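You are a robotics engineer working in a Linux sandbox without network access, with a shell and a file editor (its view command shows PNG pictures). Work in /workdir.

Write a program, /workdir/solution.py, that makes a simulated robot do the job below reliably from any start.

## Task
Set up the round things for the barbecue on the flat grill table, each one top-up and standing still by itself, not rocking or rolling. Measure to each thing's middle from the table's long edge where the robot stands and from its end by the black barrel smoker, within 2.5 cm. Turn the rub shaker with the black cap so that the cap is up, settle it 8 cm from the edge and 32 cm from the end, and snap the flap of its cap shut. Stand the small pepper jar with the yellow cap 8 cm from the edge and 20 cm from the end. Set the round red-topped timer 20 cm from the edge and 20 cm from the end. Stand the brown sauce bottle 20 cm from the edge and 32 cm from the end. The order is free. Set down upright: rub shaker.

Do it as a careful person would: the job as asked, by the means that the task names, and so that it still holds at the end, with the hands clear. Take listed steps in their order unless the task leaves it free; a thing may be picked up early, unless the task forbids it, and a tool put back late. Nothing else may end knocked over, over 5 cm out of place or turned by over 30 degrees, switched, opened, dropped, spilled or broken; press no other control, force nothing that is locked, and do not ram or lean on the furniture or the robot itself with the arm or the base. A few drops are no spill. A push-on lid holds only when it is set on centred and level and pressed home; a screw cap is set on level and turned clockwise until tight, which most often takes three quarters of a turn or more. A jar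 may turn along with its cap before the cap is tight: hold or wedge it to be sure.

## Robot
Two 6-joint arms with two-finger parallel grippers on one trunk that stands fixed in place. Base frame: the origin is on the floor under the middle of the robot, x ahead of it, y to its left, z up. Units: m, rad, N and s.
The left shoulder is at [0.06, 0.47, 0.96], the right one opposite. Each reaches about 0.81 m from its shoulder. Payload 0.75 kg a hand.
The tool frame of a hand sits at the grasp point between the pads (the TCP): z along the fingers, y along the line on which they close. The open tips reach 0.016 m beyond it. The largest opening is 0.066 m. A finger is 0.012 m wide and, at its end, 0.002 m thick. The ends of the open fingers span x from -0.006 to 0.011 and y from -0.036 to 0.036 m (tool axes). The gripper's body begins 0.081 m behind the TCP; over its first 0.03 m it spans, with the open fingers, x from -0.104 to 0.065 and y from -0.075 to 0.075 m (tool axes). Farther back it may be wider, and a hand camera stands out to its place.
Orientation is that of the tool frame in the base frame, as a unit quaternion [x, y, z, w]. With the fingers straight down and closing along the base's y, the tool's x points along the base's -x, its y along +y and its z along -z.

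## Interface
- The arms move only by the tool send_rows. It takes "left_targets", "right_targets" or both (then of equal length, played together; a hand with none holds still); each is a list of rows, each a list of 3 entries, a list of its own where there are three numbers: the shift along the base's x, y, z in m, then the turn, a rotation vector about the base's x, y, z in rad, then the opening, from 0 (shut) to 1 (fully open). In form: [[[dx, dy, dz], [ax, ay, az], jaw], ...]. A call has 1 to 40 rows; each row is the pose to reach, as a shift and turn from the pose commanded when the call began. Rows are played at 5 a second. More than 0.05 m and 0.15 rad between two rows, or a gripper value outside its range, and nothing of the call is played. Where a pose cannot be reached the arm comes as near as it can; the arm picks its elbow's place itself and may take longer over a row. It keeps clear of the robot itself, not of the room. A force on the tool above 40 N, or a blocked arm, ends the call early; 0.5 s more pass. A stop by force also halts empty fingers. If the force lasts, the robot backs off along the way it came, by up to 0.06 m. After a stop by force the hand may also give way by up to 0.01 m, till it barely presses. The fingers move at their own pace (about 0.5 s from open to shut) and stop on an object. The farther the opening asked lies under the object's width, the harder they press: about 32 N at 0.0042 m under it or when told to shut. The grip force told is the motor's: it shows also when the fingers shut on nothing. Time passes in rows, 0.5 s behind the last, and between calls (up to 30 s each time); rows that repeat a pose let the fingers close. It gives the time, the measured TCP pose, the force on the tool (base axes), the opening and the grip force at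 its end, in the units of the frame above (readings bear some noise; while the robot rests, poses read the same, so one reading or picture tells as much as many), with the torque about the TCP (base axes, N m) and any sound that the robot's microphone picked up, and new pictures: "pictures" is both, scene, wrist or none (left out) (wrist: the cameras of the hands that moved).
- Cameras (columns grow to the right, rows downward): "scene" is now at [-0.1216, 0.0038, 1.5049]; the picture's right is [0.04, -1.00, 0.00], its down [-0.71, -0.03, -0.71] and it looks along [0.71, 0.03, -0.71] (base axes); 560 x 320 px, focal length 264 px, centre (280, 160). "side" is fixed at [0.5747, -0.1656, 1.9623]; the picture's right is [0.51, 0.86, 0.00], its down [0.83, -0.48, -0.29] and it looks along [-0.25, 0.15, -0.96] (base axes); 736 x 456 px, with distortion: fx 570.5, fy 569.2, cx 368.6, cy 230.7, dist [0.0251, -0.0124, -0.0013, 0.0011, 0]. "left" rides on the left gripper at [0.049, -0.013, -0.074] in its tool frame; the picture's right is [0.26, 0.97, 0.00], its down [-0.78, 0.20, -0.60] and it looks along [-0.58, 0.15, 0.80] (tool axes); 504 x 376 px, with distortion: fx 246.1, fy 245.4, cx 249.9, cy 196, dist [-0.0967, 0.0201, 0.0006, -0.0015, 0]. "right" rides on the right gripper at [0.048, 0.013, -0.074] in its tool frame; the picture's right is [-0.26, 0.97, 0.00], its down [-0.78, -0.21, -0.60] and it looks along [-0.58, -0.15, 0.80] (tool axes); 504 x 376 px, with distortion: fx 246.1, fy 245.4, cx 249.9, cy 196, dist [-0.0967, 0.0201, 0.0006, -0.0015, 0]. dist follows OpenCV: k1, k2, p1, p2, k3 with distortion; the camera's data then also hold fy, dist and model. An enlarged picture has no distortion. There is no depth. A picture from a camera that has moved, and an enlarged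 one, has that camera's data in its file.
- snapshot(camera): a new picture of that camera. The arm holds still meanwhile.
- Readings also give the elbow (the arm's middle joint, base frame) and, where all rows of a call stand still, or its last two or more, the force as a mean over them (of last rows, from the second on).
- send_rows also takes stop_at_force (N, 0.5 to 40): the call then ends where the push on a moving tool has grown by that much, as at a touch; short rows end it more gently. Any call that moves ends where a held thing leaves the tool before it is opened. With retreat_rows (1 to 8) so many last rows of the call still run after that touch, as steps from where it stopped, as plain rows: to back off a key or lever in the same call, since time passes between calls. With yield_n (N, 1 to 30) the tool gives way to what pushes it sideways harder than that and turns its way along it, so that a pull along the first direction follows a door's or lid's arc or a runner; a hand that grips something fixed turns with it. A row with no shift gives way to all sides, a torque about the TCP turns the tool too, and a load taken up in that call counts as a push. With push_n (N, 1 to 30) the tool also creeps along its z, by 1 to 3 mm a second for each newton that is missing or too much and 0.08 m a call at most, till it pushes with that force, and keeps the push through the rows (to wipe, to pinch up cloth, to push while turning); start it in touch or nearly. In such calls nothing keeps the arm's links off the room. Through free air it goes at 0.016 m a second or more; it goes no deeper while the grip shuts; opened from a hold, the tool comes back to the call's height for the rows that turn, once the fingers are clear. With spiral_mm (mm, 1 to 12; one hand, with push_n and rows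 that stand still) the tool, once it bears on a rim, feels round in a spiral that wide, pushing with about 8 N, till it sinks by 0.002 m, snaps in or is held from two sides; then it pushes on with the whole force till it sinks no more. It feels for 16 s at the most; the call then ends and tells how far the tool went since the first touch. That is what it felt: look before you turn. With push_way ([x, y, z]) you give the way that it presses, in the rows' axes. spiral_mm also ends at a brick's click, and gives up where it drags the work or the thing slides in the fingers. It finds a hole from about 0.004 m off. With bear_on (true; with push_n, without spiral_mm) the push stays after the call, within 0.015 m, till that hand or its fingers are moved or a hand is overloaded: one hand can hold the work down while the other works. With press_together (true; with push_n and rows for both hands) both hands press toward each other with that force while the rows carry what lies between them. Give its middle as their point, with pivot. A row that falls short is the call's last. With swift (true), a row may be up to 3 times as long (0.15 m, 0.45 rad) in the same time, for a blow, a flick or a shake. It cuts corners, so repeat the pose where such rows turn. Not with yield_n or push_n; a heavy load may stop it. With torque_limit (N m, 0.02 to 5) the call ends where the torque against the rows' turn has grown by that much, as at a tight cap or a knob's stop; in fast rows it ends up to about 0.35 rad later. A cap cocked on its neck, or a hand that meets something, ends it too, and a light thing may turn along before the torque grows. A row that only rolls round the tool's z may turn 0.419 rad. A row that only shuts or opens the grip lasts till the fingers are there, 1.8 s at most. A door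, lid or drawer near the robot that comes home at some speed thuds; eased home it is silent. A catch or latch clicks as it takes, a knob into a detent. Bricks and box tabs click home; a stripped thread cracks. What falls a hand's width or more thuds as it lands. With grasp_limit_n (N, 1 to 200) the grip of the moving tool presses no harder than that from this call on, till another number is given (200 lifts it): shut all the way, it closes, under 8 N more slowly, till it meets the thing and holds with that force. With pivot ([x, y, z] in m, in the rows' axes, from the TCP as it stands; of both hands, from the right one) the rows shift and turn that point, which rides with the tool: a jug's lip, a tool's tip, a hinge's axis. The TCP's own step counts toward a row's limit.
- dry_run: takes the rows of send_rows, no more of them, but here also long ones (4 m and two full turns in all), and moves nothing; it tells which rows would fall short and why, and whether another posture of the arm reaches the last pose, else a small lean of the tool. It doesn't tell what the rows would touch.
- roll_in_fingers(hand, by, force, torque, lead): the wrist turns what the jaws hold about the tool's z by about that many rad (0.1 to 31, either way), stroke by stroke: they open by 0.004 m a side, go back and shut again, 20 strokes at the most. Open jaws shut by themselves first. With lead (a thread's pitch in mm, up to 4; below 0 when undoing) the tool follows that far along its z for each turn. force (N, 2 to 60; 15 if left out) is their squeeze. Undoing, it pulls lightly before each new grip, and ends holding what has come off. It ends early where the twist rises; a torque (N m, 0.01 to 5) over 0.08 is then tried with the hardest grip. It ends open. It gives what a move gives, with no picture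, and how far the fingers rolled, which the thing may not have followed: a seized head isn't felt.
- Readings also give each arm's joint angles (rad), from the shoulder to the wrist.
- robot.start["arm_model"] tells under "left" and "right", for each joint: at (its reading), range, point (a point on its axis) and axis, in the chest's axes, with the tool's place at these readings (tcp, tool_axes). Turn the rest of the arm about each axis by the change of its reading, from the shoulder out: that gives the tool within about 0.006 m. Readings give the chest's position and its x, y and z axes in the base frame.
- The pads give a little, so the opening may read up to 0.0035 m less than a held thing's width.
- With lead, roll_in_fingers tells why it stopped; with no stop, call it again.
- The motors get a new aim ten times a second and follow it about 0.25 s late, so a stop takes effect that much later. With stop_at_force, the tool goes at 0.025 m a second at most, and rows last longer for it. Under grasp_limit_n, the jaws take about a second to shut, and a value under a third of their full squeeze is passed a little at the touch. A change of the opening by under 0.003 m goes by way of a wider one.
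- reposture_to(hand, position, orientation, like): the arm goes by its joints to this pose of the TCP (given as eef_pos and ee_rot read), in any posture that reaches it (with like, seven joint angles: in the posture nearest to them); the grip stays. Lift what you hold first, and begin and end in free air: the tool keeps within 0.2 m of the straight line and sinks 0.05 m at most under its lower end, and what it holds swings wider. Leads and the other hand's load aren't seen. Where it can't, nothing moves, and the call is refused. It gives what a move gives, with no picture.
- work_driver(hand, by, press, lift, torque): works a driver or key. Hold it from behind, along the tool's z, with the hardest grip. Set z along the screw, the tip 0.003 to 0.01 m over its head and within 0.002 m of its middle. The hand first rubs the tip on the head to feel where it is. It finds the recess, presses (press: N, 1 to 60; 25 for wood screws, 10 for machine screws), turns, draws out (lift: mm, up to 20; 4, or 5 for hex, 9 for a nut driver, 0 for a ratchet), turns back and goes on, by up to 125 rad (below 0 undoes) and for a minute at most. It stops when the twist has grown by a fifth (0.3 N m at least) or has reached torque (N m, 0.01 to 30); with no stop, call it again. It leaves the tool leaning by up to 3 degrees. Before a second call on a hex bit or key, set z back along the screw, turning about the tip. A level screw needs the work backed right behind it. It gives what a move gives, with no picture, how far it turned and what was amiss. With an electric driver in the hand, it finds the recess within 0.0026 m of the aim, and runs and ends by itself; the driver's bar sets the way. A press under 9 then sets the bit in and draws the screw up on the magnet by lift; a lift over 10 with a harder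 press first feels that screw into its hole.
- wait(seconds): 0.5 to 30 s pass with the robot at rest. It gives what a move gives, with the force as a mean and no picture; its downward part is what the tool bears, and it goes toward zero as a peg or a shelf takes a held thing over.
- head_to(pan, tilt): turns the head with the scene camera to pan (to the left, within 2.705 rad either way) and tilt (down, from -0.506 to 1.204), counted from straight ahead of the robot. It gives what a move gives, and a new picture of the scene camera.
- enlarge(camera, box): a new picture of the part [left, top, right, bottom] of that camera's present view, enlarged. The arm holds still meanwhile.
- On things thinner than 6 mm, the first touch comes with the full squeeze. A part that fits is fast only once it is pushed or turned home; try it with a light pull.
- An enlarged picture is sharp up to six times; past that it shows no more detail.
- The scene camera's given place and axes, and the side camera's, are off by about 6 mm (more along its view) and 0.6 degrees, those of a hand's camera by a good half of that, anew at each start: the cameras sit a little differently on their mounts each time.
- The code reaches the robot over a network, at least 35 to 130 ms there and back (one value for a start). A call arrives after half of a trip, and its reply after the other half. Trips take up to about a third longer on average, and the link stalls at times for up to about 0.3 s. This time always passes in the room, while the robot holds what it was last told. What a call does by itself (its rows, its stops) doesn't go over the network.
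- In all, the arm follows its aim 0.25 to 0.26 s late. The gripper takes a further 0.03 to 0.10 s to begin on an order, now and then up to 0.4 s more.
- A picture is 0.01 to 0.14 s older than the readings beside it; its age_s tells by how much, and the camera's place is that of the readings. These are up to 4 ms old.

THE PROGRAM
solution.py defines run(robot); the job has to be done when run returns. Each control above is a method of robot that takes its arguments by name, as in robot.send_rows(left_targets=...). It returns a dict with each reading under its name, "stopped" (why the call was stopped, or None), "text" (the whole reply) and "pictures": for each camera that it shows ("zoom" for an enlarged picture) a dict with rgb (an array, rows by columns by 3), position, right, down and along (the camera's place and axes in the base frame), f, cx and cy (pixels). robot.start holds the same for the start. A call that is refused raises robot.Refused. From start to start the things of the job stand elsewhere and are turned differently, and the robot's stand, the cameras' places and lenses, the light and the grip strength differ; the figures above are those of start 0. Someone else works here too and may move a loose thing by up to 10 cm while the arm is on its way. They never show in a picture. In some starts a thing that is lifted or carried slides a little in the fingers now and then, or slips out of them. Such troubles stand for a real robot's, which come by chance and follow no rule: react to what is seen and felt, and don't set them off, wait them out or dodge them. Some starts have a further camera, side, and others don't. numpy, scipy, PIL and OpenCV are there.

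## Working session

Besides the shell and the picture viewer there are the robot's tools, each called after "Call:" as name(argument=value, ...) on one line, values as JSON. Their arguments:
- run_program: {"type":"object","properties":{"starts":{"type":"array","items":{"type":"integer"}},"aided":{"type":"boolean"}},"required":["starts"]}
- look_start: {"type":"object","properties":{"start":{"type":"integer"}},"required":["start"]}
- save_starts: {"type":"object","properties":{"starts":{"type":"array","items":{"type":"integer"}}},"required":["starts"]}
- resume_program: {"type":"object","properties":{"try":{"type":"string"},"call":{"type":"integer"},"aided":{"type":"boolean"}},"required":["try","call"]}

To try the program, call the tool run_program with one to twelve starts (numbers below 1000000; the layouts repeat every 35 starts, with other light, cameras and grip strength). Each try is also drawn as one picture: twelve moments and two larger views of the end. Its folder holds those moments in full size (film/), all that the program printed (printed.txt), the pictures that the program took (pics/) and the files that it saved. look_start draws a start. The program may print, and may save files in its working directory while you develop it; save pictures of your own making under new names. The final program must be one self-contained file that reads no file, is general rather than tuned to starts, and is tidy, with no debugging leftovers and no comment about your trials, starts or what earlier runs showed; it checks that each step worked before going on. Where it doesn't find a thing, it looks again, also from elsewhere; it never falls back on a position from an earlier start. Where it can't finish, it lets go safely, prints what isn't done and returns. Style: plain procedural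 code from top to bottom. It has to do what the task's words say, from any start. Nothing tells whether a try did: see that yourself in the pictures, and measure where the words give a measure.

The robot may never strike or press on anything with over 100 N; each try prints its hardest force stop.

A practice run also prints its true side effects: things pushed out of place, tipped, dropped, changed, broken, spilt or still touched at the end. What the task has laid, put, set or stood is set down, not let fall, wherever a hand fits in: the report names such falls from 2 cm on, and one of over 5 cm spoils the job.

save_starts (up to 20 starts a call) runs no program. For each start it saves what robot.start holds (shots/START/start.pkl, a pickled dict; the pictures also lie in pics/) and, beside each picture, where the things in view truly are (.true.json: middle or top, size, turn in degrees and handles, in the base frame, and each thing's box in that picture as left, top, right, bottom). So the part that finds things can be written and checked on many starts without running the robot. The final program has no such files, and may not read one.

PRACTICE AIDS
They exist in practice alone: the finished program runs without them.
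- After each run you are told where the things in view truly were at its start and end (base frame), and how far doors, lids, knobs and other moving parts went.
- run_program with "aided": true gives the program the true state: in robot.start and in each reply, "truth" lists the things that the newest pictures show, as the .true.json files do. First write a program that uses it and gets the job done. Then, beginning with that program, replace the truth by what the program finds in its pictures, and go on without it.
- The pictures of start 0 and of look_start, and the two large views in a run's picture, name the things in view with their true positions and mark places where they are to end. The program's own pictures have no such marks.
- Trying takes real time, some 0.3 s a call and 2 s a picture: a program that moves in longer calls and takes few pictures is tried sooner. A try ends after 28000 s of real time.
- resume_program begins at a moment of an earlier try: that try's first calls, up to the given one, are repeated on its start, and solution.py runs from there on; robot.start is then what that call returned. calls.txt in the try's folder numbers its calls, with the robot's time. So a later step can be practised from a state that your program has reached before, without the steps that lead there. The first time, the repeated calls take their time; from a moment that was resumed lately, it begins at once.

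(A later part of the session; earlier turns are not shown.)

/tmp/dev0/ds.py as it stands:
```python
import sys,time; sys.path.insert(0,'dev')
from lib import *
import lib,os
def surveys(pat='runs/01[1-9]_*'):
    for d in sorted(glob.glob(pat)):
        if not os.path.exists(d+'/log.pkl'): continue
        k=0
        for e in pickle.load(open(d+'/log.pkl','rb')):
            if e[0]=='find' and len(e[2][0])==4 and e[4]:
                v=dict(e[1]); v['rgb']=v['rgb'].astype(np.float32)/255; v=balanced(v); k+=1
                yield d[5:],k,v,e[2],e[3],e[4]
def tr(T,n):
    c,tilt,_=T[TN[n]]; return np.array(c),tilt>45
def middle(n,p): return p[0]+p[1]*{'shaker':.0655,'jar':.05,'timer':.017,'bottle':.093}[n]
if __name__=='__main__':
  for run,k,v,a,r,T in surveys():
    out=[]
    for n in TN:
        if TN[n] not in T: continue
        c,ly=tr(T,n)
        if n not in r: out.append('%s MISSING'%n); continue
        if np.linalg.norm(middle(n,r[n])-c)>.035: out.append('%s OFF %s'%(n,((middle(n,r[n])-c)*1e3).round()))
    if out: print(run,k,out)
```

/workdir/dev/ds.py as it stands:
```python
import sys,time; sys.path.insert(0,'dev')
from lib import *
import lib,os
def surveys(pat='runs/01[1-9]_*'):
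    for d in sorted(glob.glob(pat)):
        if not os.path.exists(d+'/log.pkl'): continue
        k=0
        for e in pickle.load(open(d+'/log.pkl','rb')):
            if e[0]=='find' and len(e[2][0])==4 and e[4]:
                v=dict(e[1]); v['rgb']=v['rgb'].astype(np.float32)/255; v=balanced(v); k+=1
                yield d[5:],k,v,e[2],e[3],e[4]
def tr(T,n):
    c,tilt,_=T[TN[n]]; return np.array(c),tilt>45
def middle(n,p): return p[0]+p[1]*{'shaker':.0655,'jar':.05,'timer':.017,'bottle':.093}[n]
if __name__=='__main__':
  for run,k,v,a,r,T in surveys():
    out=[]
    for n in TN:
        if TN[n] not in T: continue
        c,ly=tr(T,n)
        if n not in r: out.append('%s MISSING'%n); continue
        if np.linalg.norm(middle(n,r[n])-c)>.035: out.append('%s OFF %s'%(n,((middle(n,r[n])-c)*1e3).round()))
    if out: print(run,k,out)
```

```bash
cd /workdir/dev; cat p2_vision.py
```

```text
# ---------------------------------------------------------------- pictures

def colour_maps(rgb):
    """How well each pixel fits each of COLOURS, from 0 to 1."""
    hue, sat, val = cv2.split(cv2.cvtColor(cv2.GaussianBlur(rgb, (0, 0), 0.8), cv2.COLOR_RGB2HSV))
    val = val / np.clip(np.median(val) / 0.45, 0.6, 1.3)

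    def tone(middle, full, none):
        return ramp(np.abs((hue - middle + 180) % 360 - 180), none, full)

    tan = tone(36, 16, 28) * ramp(sat, 0.06, 0.14) * ramp(val, 0.2, 0.35)
    green = tone(160, 25, 45) * ramp(sat, 0.15, 0.3) * ramp(val, 0.1, 0.2)
    maps = {
        "red": tone(357, 12, 22) * ramp(sat, 0.3, 0.45) * ramp(val, 0.22, 0.4),
        "yellow": tone(48, 8, 14) * ramp(sat, 0.33, 0.5) * ramp(val, 0.2, 0.35),
        "brown": tone(6, 15, 27) * ramp(sat, 0.17, 0.33) * ramp(val, 0.8, 0.58),
        "cream": tone(43, 17, 30) * ramp(sat, 0.04, 0.12) * ramp(sat, 0.62, 0.5) * ramp(val, 0.5, 0.68),
        "black": ramp(val, 0.4, 0.24) * ramp(sat * val, 0.11, 0.06),
        "tan": tan,
        "label": np.maximum(tan, green),
        "pale": ramp(sat, 0.35, 0.2) * ramp(val, 0.25, 0.5),
        "grey": ramp(sat * val, 0.2, 0.12),
        "any": np.ones_like(val),
    }
    return np.dstack([maps[colour] for colour in COLOURS])


def balanced(view):
    """The view with the colour cast taken out, judged by the grey table below, and with its colour maps."""
    rgb = view["rgb"]
    v, u = np.mgrid[0:rgb.shape[0]:4, 0:rgb.shape[1]:4]
    rays = unit(np.dstack([u - view["centre"][0], v - view["centre"][1], 0 * u + view["f"]]) @ view["axes"])
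    some = rgb[v, u]
    grey = (rays[..., 2] < -0.45) & (np.ptp(some, axis=2) < 0.3 * some.max(2)) & (np.abs(some.max(2) - 0.55) < 0.3)
    if grey.mean() > 0.03:
        rgb = rgb / np.median(some[grey] / some[grey].mean(1, keepdims=True), axis=0)
    return dict(view, rgb=rgb, colours=colour_maps(rgb))


def make_view(picture):
    """A picture without distortion, with its colour maps and its camera."""
    centre = np.array([picture["cx"], picture["cy"]]) - 0.5
    rgb = np.asarray(picture["rgb"], np.float32) / 255
    if picture.get("dist") is not None:
        lens = np.array([[picture["f"], 0, centre[0]], [0, picture["fy"], centre[1]], [0, 0, 1]])
        ideal = lens.copy()
        ideal[1, 1] = picture["f"]
        rgb = cv2.undistort(rgb, lens, np.array(picture["dist"], float), None, ideal)
    return balanced({"rgb": rgb, "free": np.ones(rgb.shape[:2], np.uint8), "f": picture["f"], "centre": centre,
                     "eye": np.array(picture["position"], float),
                     "axes": np.array([picture["right"], picture["down"], picture["along"]], float)})


def project(view, points):
    local = (points - view["eye"]) @ view["axes"].T
    return view["centre"] + view["f"] * local[..., :2] / np.maximum(local[..., 2:], 0.01)


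def lookup(view, pixels):
    """Row and column of the pixels, and whether the picture shows the room there."""
    rows, columns = view["free"].shape
    u, v = np.rint(pixels[..., 0]).astype(int), np.rint(pixels[..., 1]).astype(int)
    inside = (u > 0) & (u < columns - 1) & (v > 0) & (v < rows - 1)
    u, v = np.clip(u, 0, columns - 1), np.clip(v, 0, rows - 1)
    return v, u, inside & (view["free"][v, u] > 0)


def sample(image, pixels):
    pixels = pixels.astype(np.float32)
    return cv2.remap(image, pixels[..., 0], pixels[..., 1], cv2.INTER_LINEAR,
                     borderMode=cv2.BORDER_REPLICATE)


def bands_of(name):
    """Heights and radii of the profile, and each band's colour, length and outward normal."""
    z, r = np.array([row[:2] for row in PROFILES[name]], float).T
    colour = np.array([COLOURS.index(row[2]) for row in PROFILES[name][:-1]])
    length = np.hypot(np.diff(z), np.diff(r))
    return z, r, colour, length, np.diff(z) / length, -np.diff(r) / length


def likeness(view, name, feet, axes):
    """How well the picture's colours fit the thing at each of these poses, from 0 to 1."""
    z, r, colour, length, radial, axial = bands_of(name)
    feet, axes = feet[:, None], axes[:, None]
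    to_eye = view["eye"] - feet
    front = unit(to_eye - dot(to_eye, axes) * axes)
    side = np.cross(axes, front)
    log_score, total = np.zeros(len(feet)), np.zeros(len(feet))
    for c in set(colour) - {COLOURS.index("any")}:
        spots = [(k, t, angle) for k in np.flatnonzero((colour == c) & (length > 0.004))
                 for t in ((0.1, 0.37, 0.63, 0.9) if length[k] > 0.04 else (0.25, 0.75))
                 for angle in ((-0.95, 0, 0.95) if radial[k] > 0.6 else (-2.3, -0.8, 0.8, 2.3))]
        k, t, angle = np.array(spots).T
        k = k.astype(int)
        level = feet + (z[k] + t * (z[k + 1] - z[k]))[:, None] * axes
        radius = (r[k] + t * (r[k + 1] - r[k]))[:, None]
        outward = np.cos(angle)[:, None] * front + np.sin(angle)[:, None] * side
        points = level + radius * outward
        normals = radial[k, None] * outward + axial[k, None] * axes
        facing = np.maximum(dot(normals, unit(view["eye"] - points))[..., 0] - 0.1, 0) * length[k] ** 0.5
        v, u, shown = lookup(view, project(view, points))
        seen = (facing * shown).sum(1)
        fit = (view["colours"][v, u, c] * facing * shown).sum(1) / (seen + 1e-9)
        key = COLOURS[c] == KEY_COLOUR[name]
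        if key or COLOURS[c] in ("cream", "black"):
            beside = level + (radius.max() + 0.006) * np.sign(angle)[:, None] * side
            beyond = feet + (HEIGHT[name] + 0.008) * axes - 0.9 * radius.max() * front
            v, u, shown = lookup(view, project(view, np.hstack([beside[:, angle != 0], beyond])))
            around = (view["colours"][v, u, c] * shown).sum(1) / (shown.sum(1) + 1e-9)
            fit *= 1 - (0.9 if key else 0.4) * around
        share = np.minimum(seen / (facing.sum(1) + 1e-9) / 0.6, 1)
        fit = fit * share + (1 - share) * (0.1 if key else 0.4)
        weight = (2 if key else 1) * np.minimum(facing.sum(1) / 0.05, 1)
        log_score += weight * np.log(fit + 0.02 if key else 0.88 * fit + 0.12)
        total += weight
    return np.exp(log_score / np.maximum(total, 1e-9))


def outline(name, foot, axis, eye):
    """The thing's visible edges: points, tangents, ways across, colours before and behind."""
    z, r, colour, length, radial, axial = bands_of(name)
    height = (eye - foot) @ axis
    front = unit(eye - foot - height * axis)
    side, distance = np.cross(axis, front), (eye - foot) @ front
    limit = (radial * r[:-1] - axial * (height - z[:-1])) / (radial * distance + 1e-12)
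    nothing, edges = COLOURS.index("any"), []

    def ways(k, angle):
        outward = np.cos(angle) * front + np.sin(angle) * side
        return outward, radial[k] * axis - axial[k] * outward, radial[k] * outward + axial[k] * axis

    for k in np.flatnonzero((np.abs(limit) < 0.95) & (length > 0.003)):
        for angle in np.arccos(limit[k]) * np.array([1, -1]):
            outward, along, normal = ways(k, angle)
            for t in np.arange(0.002, length[k], 0.003):
                edges.append((foot + z[k] * axis + r[k] * outward + t * along, along, normal,
                              colour[k], nothing))
    for j in range(1, len(z) - 1):
        convex = radial[j - 1] * axial[j] > radial[j] * axial[j - 1]
        for angle in np.arange(-np.pi, np.pi, 0.003 / r[j]):
            below, above = np.cos(angle) > limit[j - 1:j + 1]
            if below and above and colour[j - 1] != colour[j] and nothing not in colour[j - 1:j + 1]:
                k, sign, behind = j - 1, 1, colour[j]
            elif below != above and convex and not (below and j > 2 and axial[j - 1] < 0 and np.cos(angle) < 0):
                k, sign, behind = j - below, 1 if below else -1, nothing
            else:
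                continue
            outward, along, normal = ways(k, angle)
            edges.append((foot + z[j] * axis + r[j] * outward, np.cross(axis, outward),
                          sign * along + 0.3 * normal * (behind == nothing), colour[k], behind))
    return [np.array(column) for column in zip(*edges)]


def edge_evidence(view, edges, pivot, reach):
    """Search across each edge: the offsets tried, the evidence at each, and how the edges move."""
    points, tangents, across, before, behind = edges
    pixels = project(view, points)
    normals = unit(project(view, points + 1e-4 * tangents) - pixels) @ [[0, -1], [1, 0]]
    normals *= np.sign(dot(normals, project(view, points + 1e-4 * across) - pixels))
    offsets = np.arange(-2 * reach - 5, 2 * reach + 6) / 2
    lines = pixels[:, None] + offsets[:, None] * normals[:, None]
    rgb = sample(cv2.GaussianBlur(view["rgb"], (0, 0), 0.7), lines)
    step = np.linalg.norm(rgb[:, 7:-3] - rgb[:, 3:-7], axis=2)
    v, u, shown = lookup(view, lines)
    change = view["colours"][v, u, before[:, None]] - view["colours"][v, u, behind[:, None]]
    evidence = step / (step + 0.15) * (0.3 + 0.7 * np.clip(change[:, :-10] - change[:, 10:], -0.3, 1))
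    evidence *= shown[:, :-10] & shown[:, 10:]
    depth = (points - view["eye"]) @ view["axes"][2]
    slope = np.hstack([normals * view["f"], -dot(normals, pixels - view["centre"])])
    shift = slope / depth[:, None] @ view["axes"]
    return offsets[5:-5], evidence, np.hstack([shift, np.cross(points - pivot, shift)]), shown[:, 2 * reach + 5]


def edge_step(offsets, evidence, motion, moved, spread):
    """The small shift and turn that brings the edges onto their evidence, within the given spread."""
    near = evidence * np.exp(-0.5 * (offsets / offsets[-1]) ** 2)
    best = near.argmax(1)
    peak = np.clip(evidence - 0.85 * evidence[np.arange(len(best)), best, None], 0, None)
    peak *= np.abs(offsets - offsets[best, None]) <= 1.5
    found = (peak * offsets).sum(1) / (peak.sum(1) + 1e-9)
    step = np.zeros(6)
    for scale in np.maximum(offsets[-1] * np.array([1, 0.5, 0.3, 0.2, 0.2]), 0.5):
        weight = near.max(1) / (1 + ((found - motion @ step) / scale) ** 2) / scale ** 2
        step = np.linalg.solve(motion.T * weight @ motion + np.diag(spread ** -2.0),
                               motion.T * weight @ found - moved / spread ** 2)
    return step


def refine(view, name, foot, axis, spread):
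    """Fit the thing's edges to the picture; gives foot, axis and the mean evidence of the edges."""
    moved, arm = np.zeros(6), 0.7 * HEIGHT[name]
    pixel = np.linalg.norm(foot + arm * axis - view["eye"]) / view["f"]
    for reach in (0.007, 0.005, 0.003, 0.002, 0.001, 0.001):
        pivot = foot + arm * axis
        offsets, evidence, motion, shown = edge_evidence(
            view, outline(name, foot, axis, view["eye"]), pivot, int(max(reach / pixel, 2)))
        step = edge_step(offsets, evidence, motion, moved, np.array(spread))
        moved += step
        axis = turn(step[3:]) @ axis
        foot = pivot + step[:3] - arm * axis
    return foot, axis, evidence[:, np.abs(offsets) <= 1].max(1).sum() / max(shown.sum(), 0.4 * len(shown))


def best_fit(view, name, feet, axes, spread, tries, apart):
    """Refine the likeliest of these poses and give the best as (score, foot, axis)."""
    scores = np.concatenate([likeness(view, name, feet[i:i + 4000], axes[i:i + 4000])
                             for i in range(0, len(feet), 4000)])
    fits = []
    for _ in range(tries):
        i = scores.argmax()
        if fits and scores[i] < 0.5 * first:
            break
        first = first if fits else scores[i]
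        foot, axis, support = refine(view, name, feet[i], axes[i], spread)
        fits.append((np.sqrt(likeness(view, name, foot[None], axis[None])[0] * support), foot, axis))
        scores[np.linalg.norm(feet - feet[i], axis=1) + 0.03 * np.linalg.norm(axes - axes[i], axis=1) < apart] = 0
    return max(fits, key=lambda fit: fit[0])


def find_on_table(view, name, low, high, lying, others):
    """Search between the corners low and high for the thing, standing or lying, clear of the others
    and not hidden behind them."""
    spacing = 0.008 if lying else 0.004
    grid = np.mgrid[low[0]:high[0]:spacing, low[1]:high[1]:spacing].reshape(2, -1).T
    ways = heading(np.arange(0, 2 * np.pi, np.pi / 16)) if lying else UP[None]
    axes = np.tile(ways, (len(grid), 1))
    middles = np.c_[grid, np.full(len(grid), TABLE_Z + (RADIUS[name] + 0.004 if lying else HEIGHT[name] / 2))]
    feet = np.repeat(middles, len(ways), axis=0) - HEIGHT[name] / 2 * axes
    patch = int(1.6 * RADIUS[name] * view["f"]) + 1
    for level, colour in TELLTALES[name]:
        v, u, shown = lookup(view, project(view, feet + level * axes))
        likely = shown & (cv2.blur(view["colours"][..., COLOURS.index(colour)], (patch, patch))[v, u] > 0.2)
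        feet, axes = feet[likely], axes[likely]
    for other, pose in others.items():
        core = feet[:, None] + np.linspace(0.1, 0.9, 4)[:, None] * HEIGHT[name] * axes[:, None]
        sights = core[:, :, None] + np.arange(0, 0.25, 0.04)[:, None] * unit(view["eye"] - core)[:, :, None]
        gaps = gap_to_thing(other, pose, sights)
        clear = (gaps[..., 0].min(1) > 0.6 * RADIUS[name]) & ((gaps.min(2) > 0).sum(1) > 1)
        feet, axes = feet[clear], axes[clear]
    if len(feet) == 0:
        return 0.0, None, None
    spread = [0.02, 0.02, 0.002, 0.02, 0.02, 0.2] if lying else [0.02, 0.02, 0.0001, 0.003, 0.003, 0.003]
    return best_fit(view, name, feet, axes, spread, 8 if lying else 4, 0.035 if lying else 0.016)


def find_near(view, name, foot, axis, reach):
    """Search a hand camera's picture around the expected pose; a lying thing keeps its height."""
    steps, free = np.linspace(-reach, reach, 13), standing((foot, axis))
    heights = np.linspace(-0.01, 0.01, 5) if free else [0]
    feet = foot + np.stack(np.meshgrid(steps, steps, heights), axis=-1).reshape(-1, 3)
    spread = [0.02, 0.02, 0.02, 0.05, 0.05, 0.05] if free else [0.02, 0.02, 0.00005, 0.0005, 0.0005, 0.05]
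    return best_fit(view, name, feet, np.tile(axis, (len(feet), 1)), spread, 5, 0.01 if free else 0.007)


def skin_pattern(view, points):
    """The changes of colour along and around grids of points on a thing's side, and where they are seen."""
    pixels = project(view, points)
    level = sample(np.log(cv2.GaussianBlur(view["rgb"], (0, 0), 3.5) + 0.05), pixels.reshape(len(points), -1, 2))
    level, shown = level.reshape(points.shape), lookup(view, pixels)[2]
    changes = np.concatenate([level[:, 1:, 1:] - level[:, :-1, 1:], level[:, 1:, 1:] - level[:, 1:, :-1]], axis=3)
    return np.clip(changes, -0.3, 0.3), shown[:, 1:, 1:] & shown[:, :-1, 1:] & shown[:, 1:, :-1]


def track_held(before, after, name, foot, axis):
    """Follow a held thing by its print from one view to another, both given in the tool frame.

    Between the pads it can only turn about the tool's y and slide. Gives its new foot and axis.
    """
    levels, angles = np.arange(0.002, HEIGHT[name], 0.003), np.linspace(-0.8, 0.8, 11)[:, None]
    front = unit(before["eye"] - foot - dot(before["eye"] - foot, axis) * axis)
    radii = np.interp(levels, *bands_of(name)[:2])[:, None, None]
    skin = foot + levels[:, None, None] * axis + radii * (np.cos(angles) * front + np.sin(angles) * np.cross(axis, front))
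    skin = skin[lookup(before, project(before, skin))[2].any(1)]
    pattern, seen = skin_pattern(before, skin[None])

    def best_of(slips):
        turns = turn(slips[:, :1] * [0, 1, 0])
        shifts = slips[:, 1:] @ [axis, np.cross(axis, [0, 1, 0])]
        found, shown = skin_pattern(after, (skin + shifts[:, None, None]) @ np.swapaxes(turns, 1, 2)[:, None])
        both = (seen & shown)[..., None]
        a, b = (unit((changes * both).reshape(len(slips), -1)) for changes in (pattern, found))
        scores = (a * b).sum(1) * (both.sum((1, 2, 3)) / (seen.sum() + 1)) ** 0.3 - np.abs(slips) @ [0.1, 1, 3]
        i = scores.argmax()
        return scores[i], turns[i] @ (foot + shifts[i]), turns[i] @ axis

    stayed = best_of(np.mgrid[-0.04:0.04:3j, -0.002:0.002:3j, -0.002:0.002:3j].reshape(3, -1).T)
    if stayed[0] > 0.7:
        return foot, axis
    slips = np.mgrid[-0.8:0.8:41j, -0.04:0.04:41j, -0.012:0.012:9j].reshape(3, -1).T
    moved = max((best_of(part) for part in np.array_split(slips, 10)), key=lambda fit: fit[0])
    _, foot, axis = moved if moved[0] > max(stayed[0] + 0.1, 0.3) else stayed
    foot, axis, _ = refine(after, name, foot, axis, [0.01, 0.002, 0.01, 0.03, 0.1, 0.03])
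    return foot * [1, 0, 1], unit(axis * [1, 0, 1])


def finger_edges():
    """The edges of both open fingers in the tool frame, in the form that outline gives."""
    edges = []
    for mirror in (np.array([1, 1, 1]), np.array([1, -1, 1])):
        corners = FINGER * mirror
        for a, b in zip(corners, corners[1:]):
            for t in np.linspace(0.12, 0.88, 10):
                edges.append((a + t * (b - a), unit(b - a), unit((a + b) / 2 - corners.mean(0)),
                              COLOURS.index("black"), COLOURS.index("any")))
    return [np.array(column) for column in zip(*edges)]


def fit_mount(view):
    """Correct a hand camera's place and axes, given in the tool frame, by where it sees the fingers."""
    view, edges, moved = dict(view), finger_edges(), np.zeros(6)
    for reach in (20, 14, 8, 4, 2, 2):
        offsets, evidence, motion, _ = edge_evidence(view, edges, view["eye"], reach)
        step = edge_step(offsets, evidence, motion, moved, np.array([0.004] * 3 + [0.004] * 3))
        moved += step
        view["eye"], view["axes"] = view["eye"] - step[:3], view["axes"] @ turn(step[3:])
    return view["eye"], view["axes"], evidence[:, np.abs(offsets) <= 1].max(1).mean()


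def hide_fingers(view, opening):
    """Mark the fingers in a hand camera's view that is given in the tool frame."""
    for mirror in ([1, 1, 1], [1, -1, 1]):
        a, b, c, d = project(view, (FINGER - [0, FINGER[2, 1] - opening / 2, 0]) * mirror)
        shape = np.array([b + 5 * (a - b), b, c, c + 5 * (d - c)]).astype(np.int32)
        cv2.fillPoly(view["free"], [shape], 0)
    view["free"] = cv2.erode(view["free"], np.ones((5, 5), np.uint8))


def from_above(view, image, xs, ys, height):
    """The image laid on a plane over the table, rows along x and columns along y, and where it is seen."""
    x, y = np.meshgrid(xs, ys, indexing="ij")
    pixels = project(view, np.dstack([x, y, np.full_like(x, TABLE_Z + height)]))
    return sample(image, pixels), lookup(view, pixels)[2]


def find_rim(view, starts, inward, stretch, slants):
    """Find the table's border as a fall in brightness with the dark seam one rim's width inside.

    Tries lines that lie starts along inward, turned by slants, over the given stretch across it.
    Gives the strength, a point on the border and the direction into the table.
    """
    grey, best = view["rgb"].mean(2), (0.0, None, None)
    width, along = int(round(RIM / 0.001)), np.array([inward[1], inward[0], 0.0])
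    depths, spots = np.arange(starts[0] - 0.01, starts[1] + RIM + 0.01, 0.001), np.arange(*stretch, 0.004)
    for slant in slants:
        points = (depths[:, None, None] + slant * (spots - spots.mean())[:, None]) * inward
        pixels = project(view, points + spots[:, None] * along + TABLE_Z * UP)
        shown = lookup(view, pixels)[2]
        level = np.log(sample(grey, pixels) + 0.03)
        i = np.arange(8, len(depths) - width - 8)
        seam = np.minimum(level[i + width - 6], level[i + width + 6]) - level[i + width]
        fall = level[i + 3] - level[i - 4]
        usable = shown[i] & shown[i + width]
        seam = (np.clip(seam, -0.15, 0.15) * usable).mean(1)
        fall = (np.clip(fall, -0.25, 0.25) * usable).mean(1)
        strength = np.maximum(seam, 0) * np.sqrt(np.maximum(fall, 0))
        if strength.max() > best[0]:
            point = depths[i[strength.argmax()]] * inward + spots.mean() * along + TABLE_Z * UP
            best = (strength.max(), point, unit(inward - slant * along))
    return best
```

```bash
cd /workdir/dev; cat p4_plan.py; cat t24.py
```

```text
# ---------------------------------------------------------------- planning

# Height on the thing's axis at which it is held, and the fingers' slants that suit it.
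GRIP = {"shaker": 0.072, "jar": 0.060, "timer": 0.026, "bottle": 0.156}
SLANTS = {"shaker": (0.55, 0.4, 0.7), "jar": (0.85, 0.7, 1.0, 0.55, 1.15),
          "timer": (0.95, 0.8, 1.1, 1.25, 0.68), "bottle": (0.65, 0.5, 0.8, 0.35, 0.2)}
LYING_GRIP = {"shaker": 0.072, "jar": 0.064, "timer": 0.036, "bottle": 0.1}
LYING_SLANTS = (0.4, 0.25, 0.1, 0.55, 0.7, 0.85)
LOOKS = (0.14, 0.08, 0.047)  # distances before the grasp at which the hand camera looks
BACK_OFF = 0.065
AWKWARD = 12  # cost of a move that is hardly worth trying
MAP_MARGIN, MAP_CELL, MAP_SIZE = 0.1, 0.004, (220, 260)  # the grid on which clutter is noted

# Balls that cover the open hand: x, y, z in the tool frame and radius. The fingers come first.
FINGER_BALLS = [(x, y * side, z, r) for side in (1, -1) for x, y, z, r in (
    (0.003, 0.035, 0.011, 0.006), (0.002, 0.040, -0.005, 0.011),
    (0.0, 0.046, -0.026, 0.018), (0.0, 0.053, -0.052, 0.024))]
BODY_BALLS = [(0, y, -0.1, 0.028) for y in (-0.055, -0.02, 0.02, 0.055)] + [
    (0, 0.056, -0.078, 0.025), (0, -0.056, -0.078, 0.025), (0.05, 0.011, -0.08, 0.016),
    (0.05, -0.011, -0.08, 0.016), (-0.045, 0, -0.115, 0.025), (-0.078, 0, -0.108, 0.032),
    (0, 0, -0.145, 0.035), (0, 0, -0.2, 0.035)]
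HAND_BALLS = np.array(FINGER_BALLS + BODY_BALLS)


def gap_to_clutter(table, points):
    """Distance to whatever else is on the table."""
    cells = np.rint((points[..., :2] - table["corner"][:2] + MAP_MARGIN) / MAP_CELL).astype(int)
    i, j = np.moveaxis(np.clip(cells, 0, np.array(MAP_SIZE) - 1), -1, 0)
    return np.min([np.hypot(gaps[i, j], np.maximum(points[..., 2] - TABLE_Z - height, 0))
                   for height, gaps in table["clutter"].items()], axis=0)


def crowding(gaps, wanted, least):
    """Cost of the narrowest gap in each path: none beyond wanted, endless under least."""
    gap = gaps.reshape(len(gaps), -1).min(1)
    return np.where(gap < least, np.inf, (np.maximum(wanted - gap, 0) / wanted) ** 2)


def path_cost(table, things, hand, paths, own=None, load=None):
    """How awkward or crowded each path of joint angles is. The fingers may touch the thing own;
    load holds the balls of a carried thing."""
    tcps, frames, elbows = arm_pose(hand, paths)
    balls = HAND_BALLS if load is None else np.vstack([HAND_BALLS, load])
    wrists = tcps - WRIST_TO_TCP * frames[..., 2]
    forearm = wrists[:, :, None] + np.array([0.17, 0.34, 0.5])[:, None] * (elbows - wrists)[:, :, None]
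    points = np.concatenate([tcps[:, :, None] + balls[:, :3] @ np.swapaxes(frames, -1, -2), forearm], axis=2)
    radii = np.append(balls[:, 3], [0.037] * 3)
    cost = np.zeros(len(paths))
    for name, pose in things.items():
        gaps = gap_to_thing(name, pose, points) - radii
        if name == own:
            cost += crowding(gaps[..., len(FINGER_BALLS):], 0.012, 0.002)
        else:
            cost += 6 * crowding(gaps, 0.03, 0.003)
    heights = points[..., 2] - TABLE_Z
    cost += crowding(heights - radii, 0.008, 0.002)
    cost += crowding(gap_to_clutter(table, points) - radii, 0.012, -np.inf)
    cost += 3 * crowding(np.maximum(points[..., 0] - 0.19, heights - 0.033) - radii, 0.04, 0.026)
    cost += crowding(np.minimum(paths - JOINT_LOW, JOINT_HIGH - paths), 0.15, 0) * 0.6
    cost += 8 * crowding(paths[..., 2] - JOINT_LOW[2], 0.7, 0)  # a straight elbow's friction trips the force stop
    cost += crowding(1 - np.abs(np.diff(paths, axis=1)), 0.5, 0)
    return cost + 0.05 * np.abs(paths[..., 3]).max(1)


def grasp_frames(axis, ways, slant, flip):
    """Tool frames that come at an axis along ways, slanted towards the thing's foot."""
    z = np.cos(slant) * ways - np.sin(slant) * axis
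    y = flip * np.cross(axis, ways)
    return np.stack([np.cross(y, z), y, z], axis=-1)


def backing_paths(hand, tcp, frames, distance):
    """For each frame, the joint angles from tcp back along the fingers, and a little way up."""
    backs = np.linspace(0, distance, 6)[:, None]
    tcps = np.concatenate([tcp - backs * frames[:, None, :, 2],
                           tcp - distance * frames[:, None, :, 2] + 0.04 * UP], axis=1)
    return joints_for(hand, tcps, frames[:, None])


def load_balls(name, foot, axis):
    """Small balls around a held thing whose foot and axis are given in the tool frame."""
    across = unit(np.cross(axis, [0, 1, 0]))
    angles = np.arange(8)[:, None] * np.pi / 4
    ring = RADIUS[name] * (np.cos(angles) * across + np.sin(angles) * np.cross(axis, across))
    points = (foot + np.linspace(0, HEIGHT[name], 4)[:, None, None] * axis + ring).reshape(-1, 3)
    return np.c_[points, np.zeros(len(points))]


def plan_carry(table, others, hand, load, start, end):
    """The cheapest low way between two tool poses for a held thing: (cost, joint angles)."""
    t = np.linspace(0, 1, 21)[:, None]
    frames = turn(t * turn_between(start[1], end[1])) @ start[1]
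    hang = -(frames[:, 2] @ load[:, :3].T).min(1)
    aside = unit(np.cross(UP, end[0] - start[0]))
    options = list(itertools.product((0.025, 0.042, 0.08, 0.125, 0.165, 0.22), (0, -0.05, 0.05, -0.1, 0.1, -0.16, 0.16)))
    paths = []
    for lift, bow in options:
        tcps = start[0] + t * (end[0] - start[0]) + bow * np.sin(np.pi * t) * aside
        tcps[:, 2] = TABLE_Z + lift + hang
        paths.append(joints_for(hand, tcps, frames))
    costs = path_cost(table, others, hand, np.array(paths), load=load)
    costs += [8 * lift + 2 * (lift > 0.05) + 2 * abs(bow) for lift, bow in options]
    return costs.min(), paths[costs.argmin()]


def plan_put(table, others, move, grip, start):
    """The cheapest way from the tool pose start to stand the thing as it is held: (cost, joint angles, TCP)."""
    name, hand, axis = move["name"], move["hand"], move["put"] @ grip["axis"]
    upright = turn(unit(np.cross(axis, UP)) * np.arccos(min(axis[2], 1))) @ move["put"]
    twists = np.arange(-17, 18) * np.pi / 18
    frames = turn(twists[:, None] * UP) @ upright
    goals = move["spot"] - frames @ grip["foot"]
    costs = np.abs(twists) + path_cost(table, {**others, name: (move["spot"], UP)}, hand,
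                                       backing_paths(hand, goals[:, None], frames, BACK_OFF), name)
    load, options = load_balls(name, grip["foot"], grip["axis"]), []
    for i in np.argsort(costs)[:5]:
        cost, path = plan_carry(table, others, hand, load, start, (goals[i], frames[i]))
        options.append((costs[i] + cost, path, goals[i]))
    return min(options, key=lambda option: option[0])


def plan_move(table, things, name, spot):
    """The cheapest way to stand a thing on spot, or None."""
    foot, axis = things[name]
    others = {other: pose for other, pose in things.items() if other != name}
    around = heading(np.arange(0, 2 * np.pi, np.pi / 18))
    if standing(things[name]):
        level, ways, slants, flips, bias = GRIP[name], around, SLANTS[name], (1,), np.zeros(len(around))
    else:
        rolls = np.array([0, -0.2, 0.2, -0.4, 0.4])
        ways = turn(rolls[:, None] * axis) @ unit(axis * axis[2] - UP)
        level, slants, flips, bias = LYING_GRIP[name], LYING_SLANTS, (1, -1), 12 * rolls ** 2
    start, end = foot + level * axis, spot + level * UP
    pairs = []
    for hand, slant, flip in itertools.product(HANDS, slants, flips):
        picks, puts = grasp_frames(axis, ways, slant, flip), grasp_frames(UP, around, slant, flip)
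        pick_costs = path_cost(table, things, hand, backing_paths(hand, start, picks, LOOKS[0]), name) + bias
        for tried in table["failed"]:
            if tried["hand"] == hand and np.linalg.norm(tried["start"] - start) < 0.015:
                pick_costs += 1.5 * (picks[:, :, 2] @ tried["pick"][:, 2] > 0.96)
        if np.isinf(pick_costs.min()):
            continue
        put_costs = path_cost(table, {**others, name: (spot, UP)}, hand,
                              backing_paths(hand, end, puts, BACK_OFF), name)
        twist = np.arccos(np.clip(ways @ around.T, -1, 1))
        costs = pick_costs[:, None] + put_costs + 0.1 * twist + 0.6 * abs(slant - slants[0])
        pairs += [(costs[i, j], hand, picks[i], puts[j])
                  for i in np.argsort(costs.min(1))[:3] for j in np.argsort(costs[i])[:3]]
    best = None
    for cost, hand, pick, put in sorted(pairs, key=lambda pair: pair[0])[:30]:
        if cost + 0.25 >= (best["cost"] if best else np.inf):
            break
        load = load_balls(name, pick.T @ (foot - start), pick.T @ axis)
        cost += plan_carry(table, others, hand, load, (start, pick), (end, put))[0]
        cost += path_cost(table, things, hand, way_down(hand, start - LOOKS[0] * pick[:, 2], pick)[None])[0]
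        if cost < (best["cost"] if best else np.inf):
            best = {"cost": cost, "name": name, "hand": hand, "level": level, "start": start, "spot": spot,
                    "pick": pick, "put": put}
    return best


def place_of(table, name):
    from_edge, from_end = PLACES[name]
    return table["corner"] + from_edge * table["inward"] + from_end * table["lengthwise"]


def is_free(things, name, spot, room):
    return all(gap_to_thing(other, pose, spot + 0.02 * UP) > RADIUS[name] + room
               for other, pose in things.items() if other != name)


def plan_order(table, things, names):
    """The cheapest order in which to place these things: its cost, its first move and the things left over."""
    known = {}

    def cheapest(left):
        if left not in known:
            scene = {**things, **{name: (place_of(table, name), UP) for name in set(names) - left}}
            known[left] = (20.0 * len(left), None, left)
            for name in names:
                if name not in left or not is_free(scene, name, place_of(table, name), 0.012):
                    continue
                move = plan_move(table, scene, name, place_of(table, name))
                if move:
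                    cost, _, over = cheapest(left - {name})
                    if move["cost"] + cost < known[left][0] - 0.1:
                        known[left] = (move["cost"] + cost, move, over)
                if known[left][0] < 1.3 * len(left):
                    break
        return known[left]

    return cheapest(frozenset(names))


def bare_spots(table, things, name):
    """Spots clear of everything, the places included, on which the thing can wait; the nearest first."""
    spots = [table["corner"] + a * table["inward"] + b * table["lengthwise"]
             for a in np.arange(0.08, 0.42, 0.055) for b in np.arange(0.09, 0.66, 0.055)]
    places = {other: (place_of(table, other), UP) for other in PLACES}
    return sorted((spot for spot in spots if gap_to_clutter(table, spot) > RADIUS[name] + 0.015
                   and np.linalg.norm(spot - things[name][0]) > 0.05
                   and is_free(things, name, spot, 0.04) and is_free(places, name, spot, 0.02)),
                  key=lambda spot: np.linalg.norm(spot - things[name][0]))


def plan_aside(table, things, names, stuck):
    """A move of a stuck thing to a bare spot after which fewer are stuck, or None."""
    moves = []
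    for name in sorted(stuck):
        for spot in bare_spots(table, things, name):
            move = plan_move(table, things, name, spot)
            if move:
                cost, _, over = plan_order(table, {**things, name: (spot, UP)}, names)
                moves += [(move["cost"] + cost, move)] if len(over) < len(stuck) else []
            if len(moves) > 3:
                break
    return min(moves, key=lambda pair: pair[0])[1] if moves else None


def can_move(table, things, name):
    moves = (plan_move(table, things, name, spot) for spot in [place_of(table, name)] + bare_spots(table, things, name))
    return any(move and move["cost"] < AWKWARD for move in moves)


def plan_room(table, things, name):
    """A move that takes a neighbour out of the way of a thing that is hemmed in, or None."""
    others = sorted(set(things) - {name})
    for blockers in itertools.chain(*(itertools.combinations(others, count) for count in (1, 2, 3))):
        rest = {other: pose for other, pose in things.items() if other not in blockers}
        for other in blockers if can_move(table, rest, name) else []:
            for spot in bare_spots(table, things, other):
                move = gap_to_thing(name, things[name], spot) > 0.13 and plan_move(table, things, other, spot)
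                if move and move["cost"] < AWKWARD and can_move(table, {**rest, other: (spot, UP)}, name):
                    return move
    return None


def plan_next(table, things, names):
    """The next move towards standing these things on their places, or None."""
    _, move, stuck = plan_order(table, things, names)
    if stuck:
        return plan_aside(table, things, names, stuck) or plan_room(table, things, min(stuck)) or move
    return move


from ds import *
V=pickle.load(open('/tmp/shv.pkl','rb')); out=[]; ims=[]
for run,i,v,f,a,reach in V:
    v=dict(v); v['rgb']=v['rgb'].astype(np.float32)/255; v['colours']=colour_maps(v['rgb'])
    if reach==.01 and out and out[-1][0]==run and out[-1][1]==i-1: f,a=out[-1][2][1:]; reach=.02
    else: a=UP
    r=find_near(v,'shaker',f,a,reach); out.append((run,i,r,reach))
    if (run,i) in eval(sys.argv[1]): ims.append(draw(v,[('shaker',*r[1:])],1,'%s %d %.2f'%(run,i,r[0])))
t=np.array([np.degrees(np.arccos(o[2][2][2])) for o in out]); z=np.array([(o[2][1]+o[2][2]*.1365)[2]-.9365 for o in out])*1e3; s=np.array([o[2][0] for o in out])
j=np.array([np.degrees(np.linalg.norm(a[2][2]-b[2][2])) for a,b in zip(out,out[1:]) if b[3]==.02])
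print('tilt',np.percentile(t,[50,90,100]).round(1),'|z|',np.percentile(abs(z),[50,90,100]).round(1),'score',np.percentile(s,[0,10,50]).round(2),'jump',np.percentile(j,[50,90,100]).round(1))
print([(o[0],o[1],round(x)) for o,x in zip(out,t) if x>6.2], [(o[0],o[1],round(x)) for o,x in zip(out,z) if abs(x)>14])
if ims: cv2.imwrite('dev/m.png',np.vstack([np.hstack((ims+[ims[0]*0]*3)[k:k+3]) for k in range(0,len(ims),3)])[...,::-1])
```

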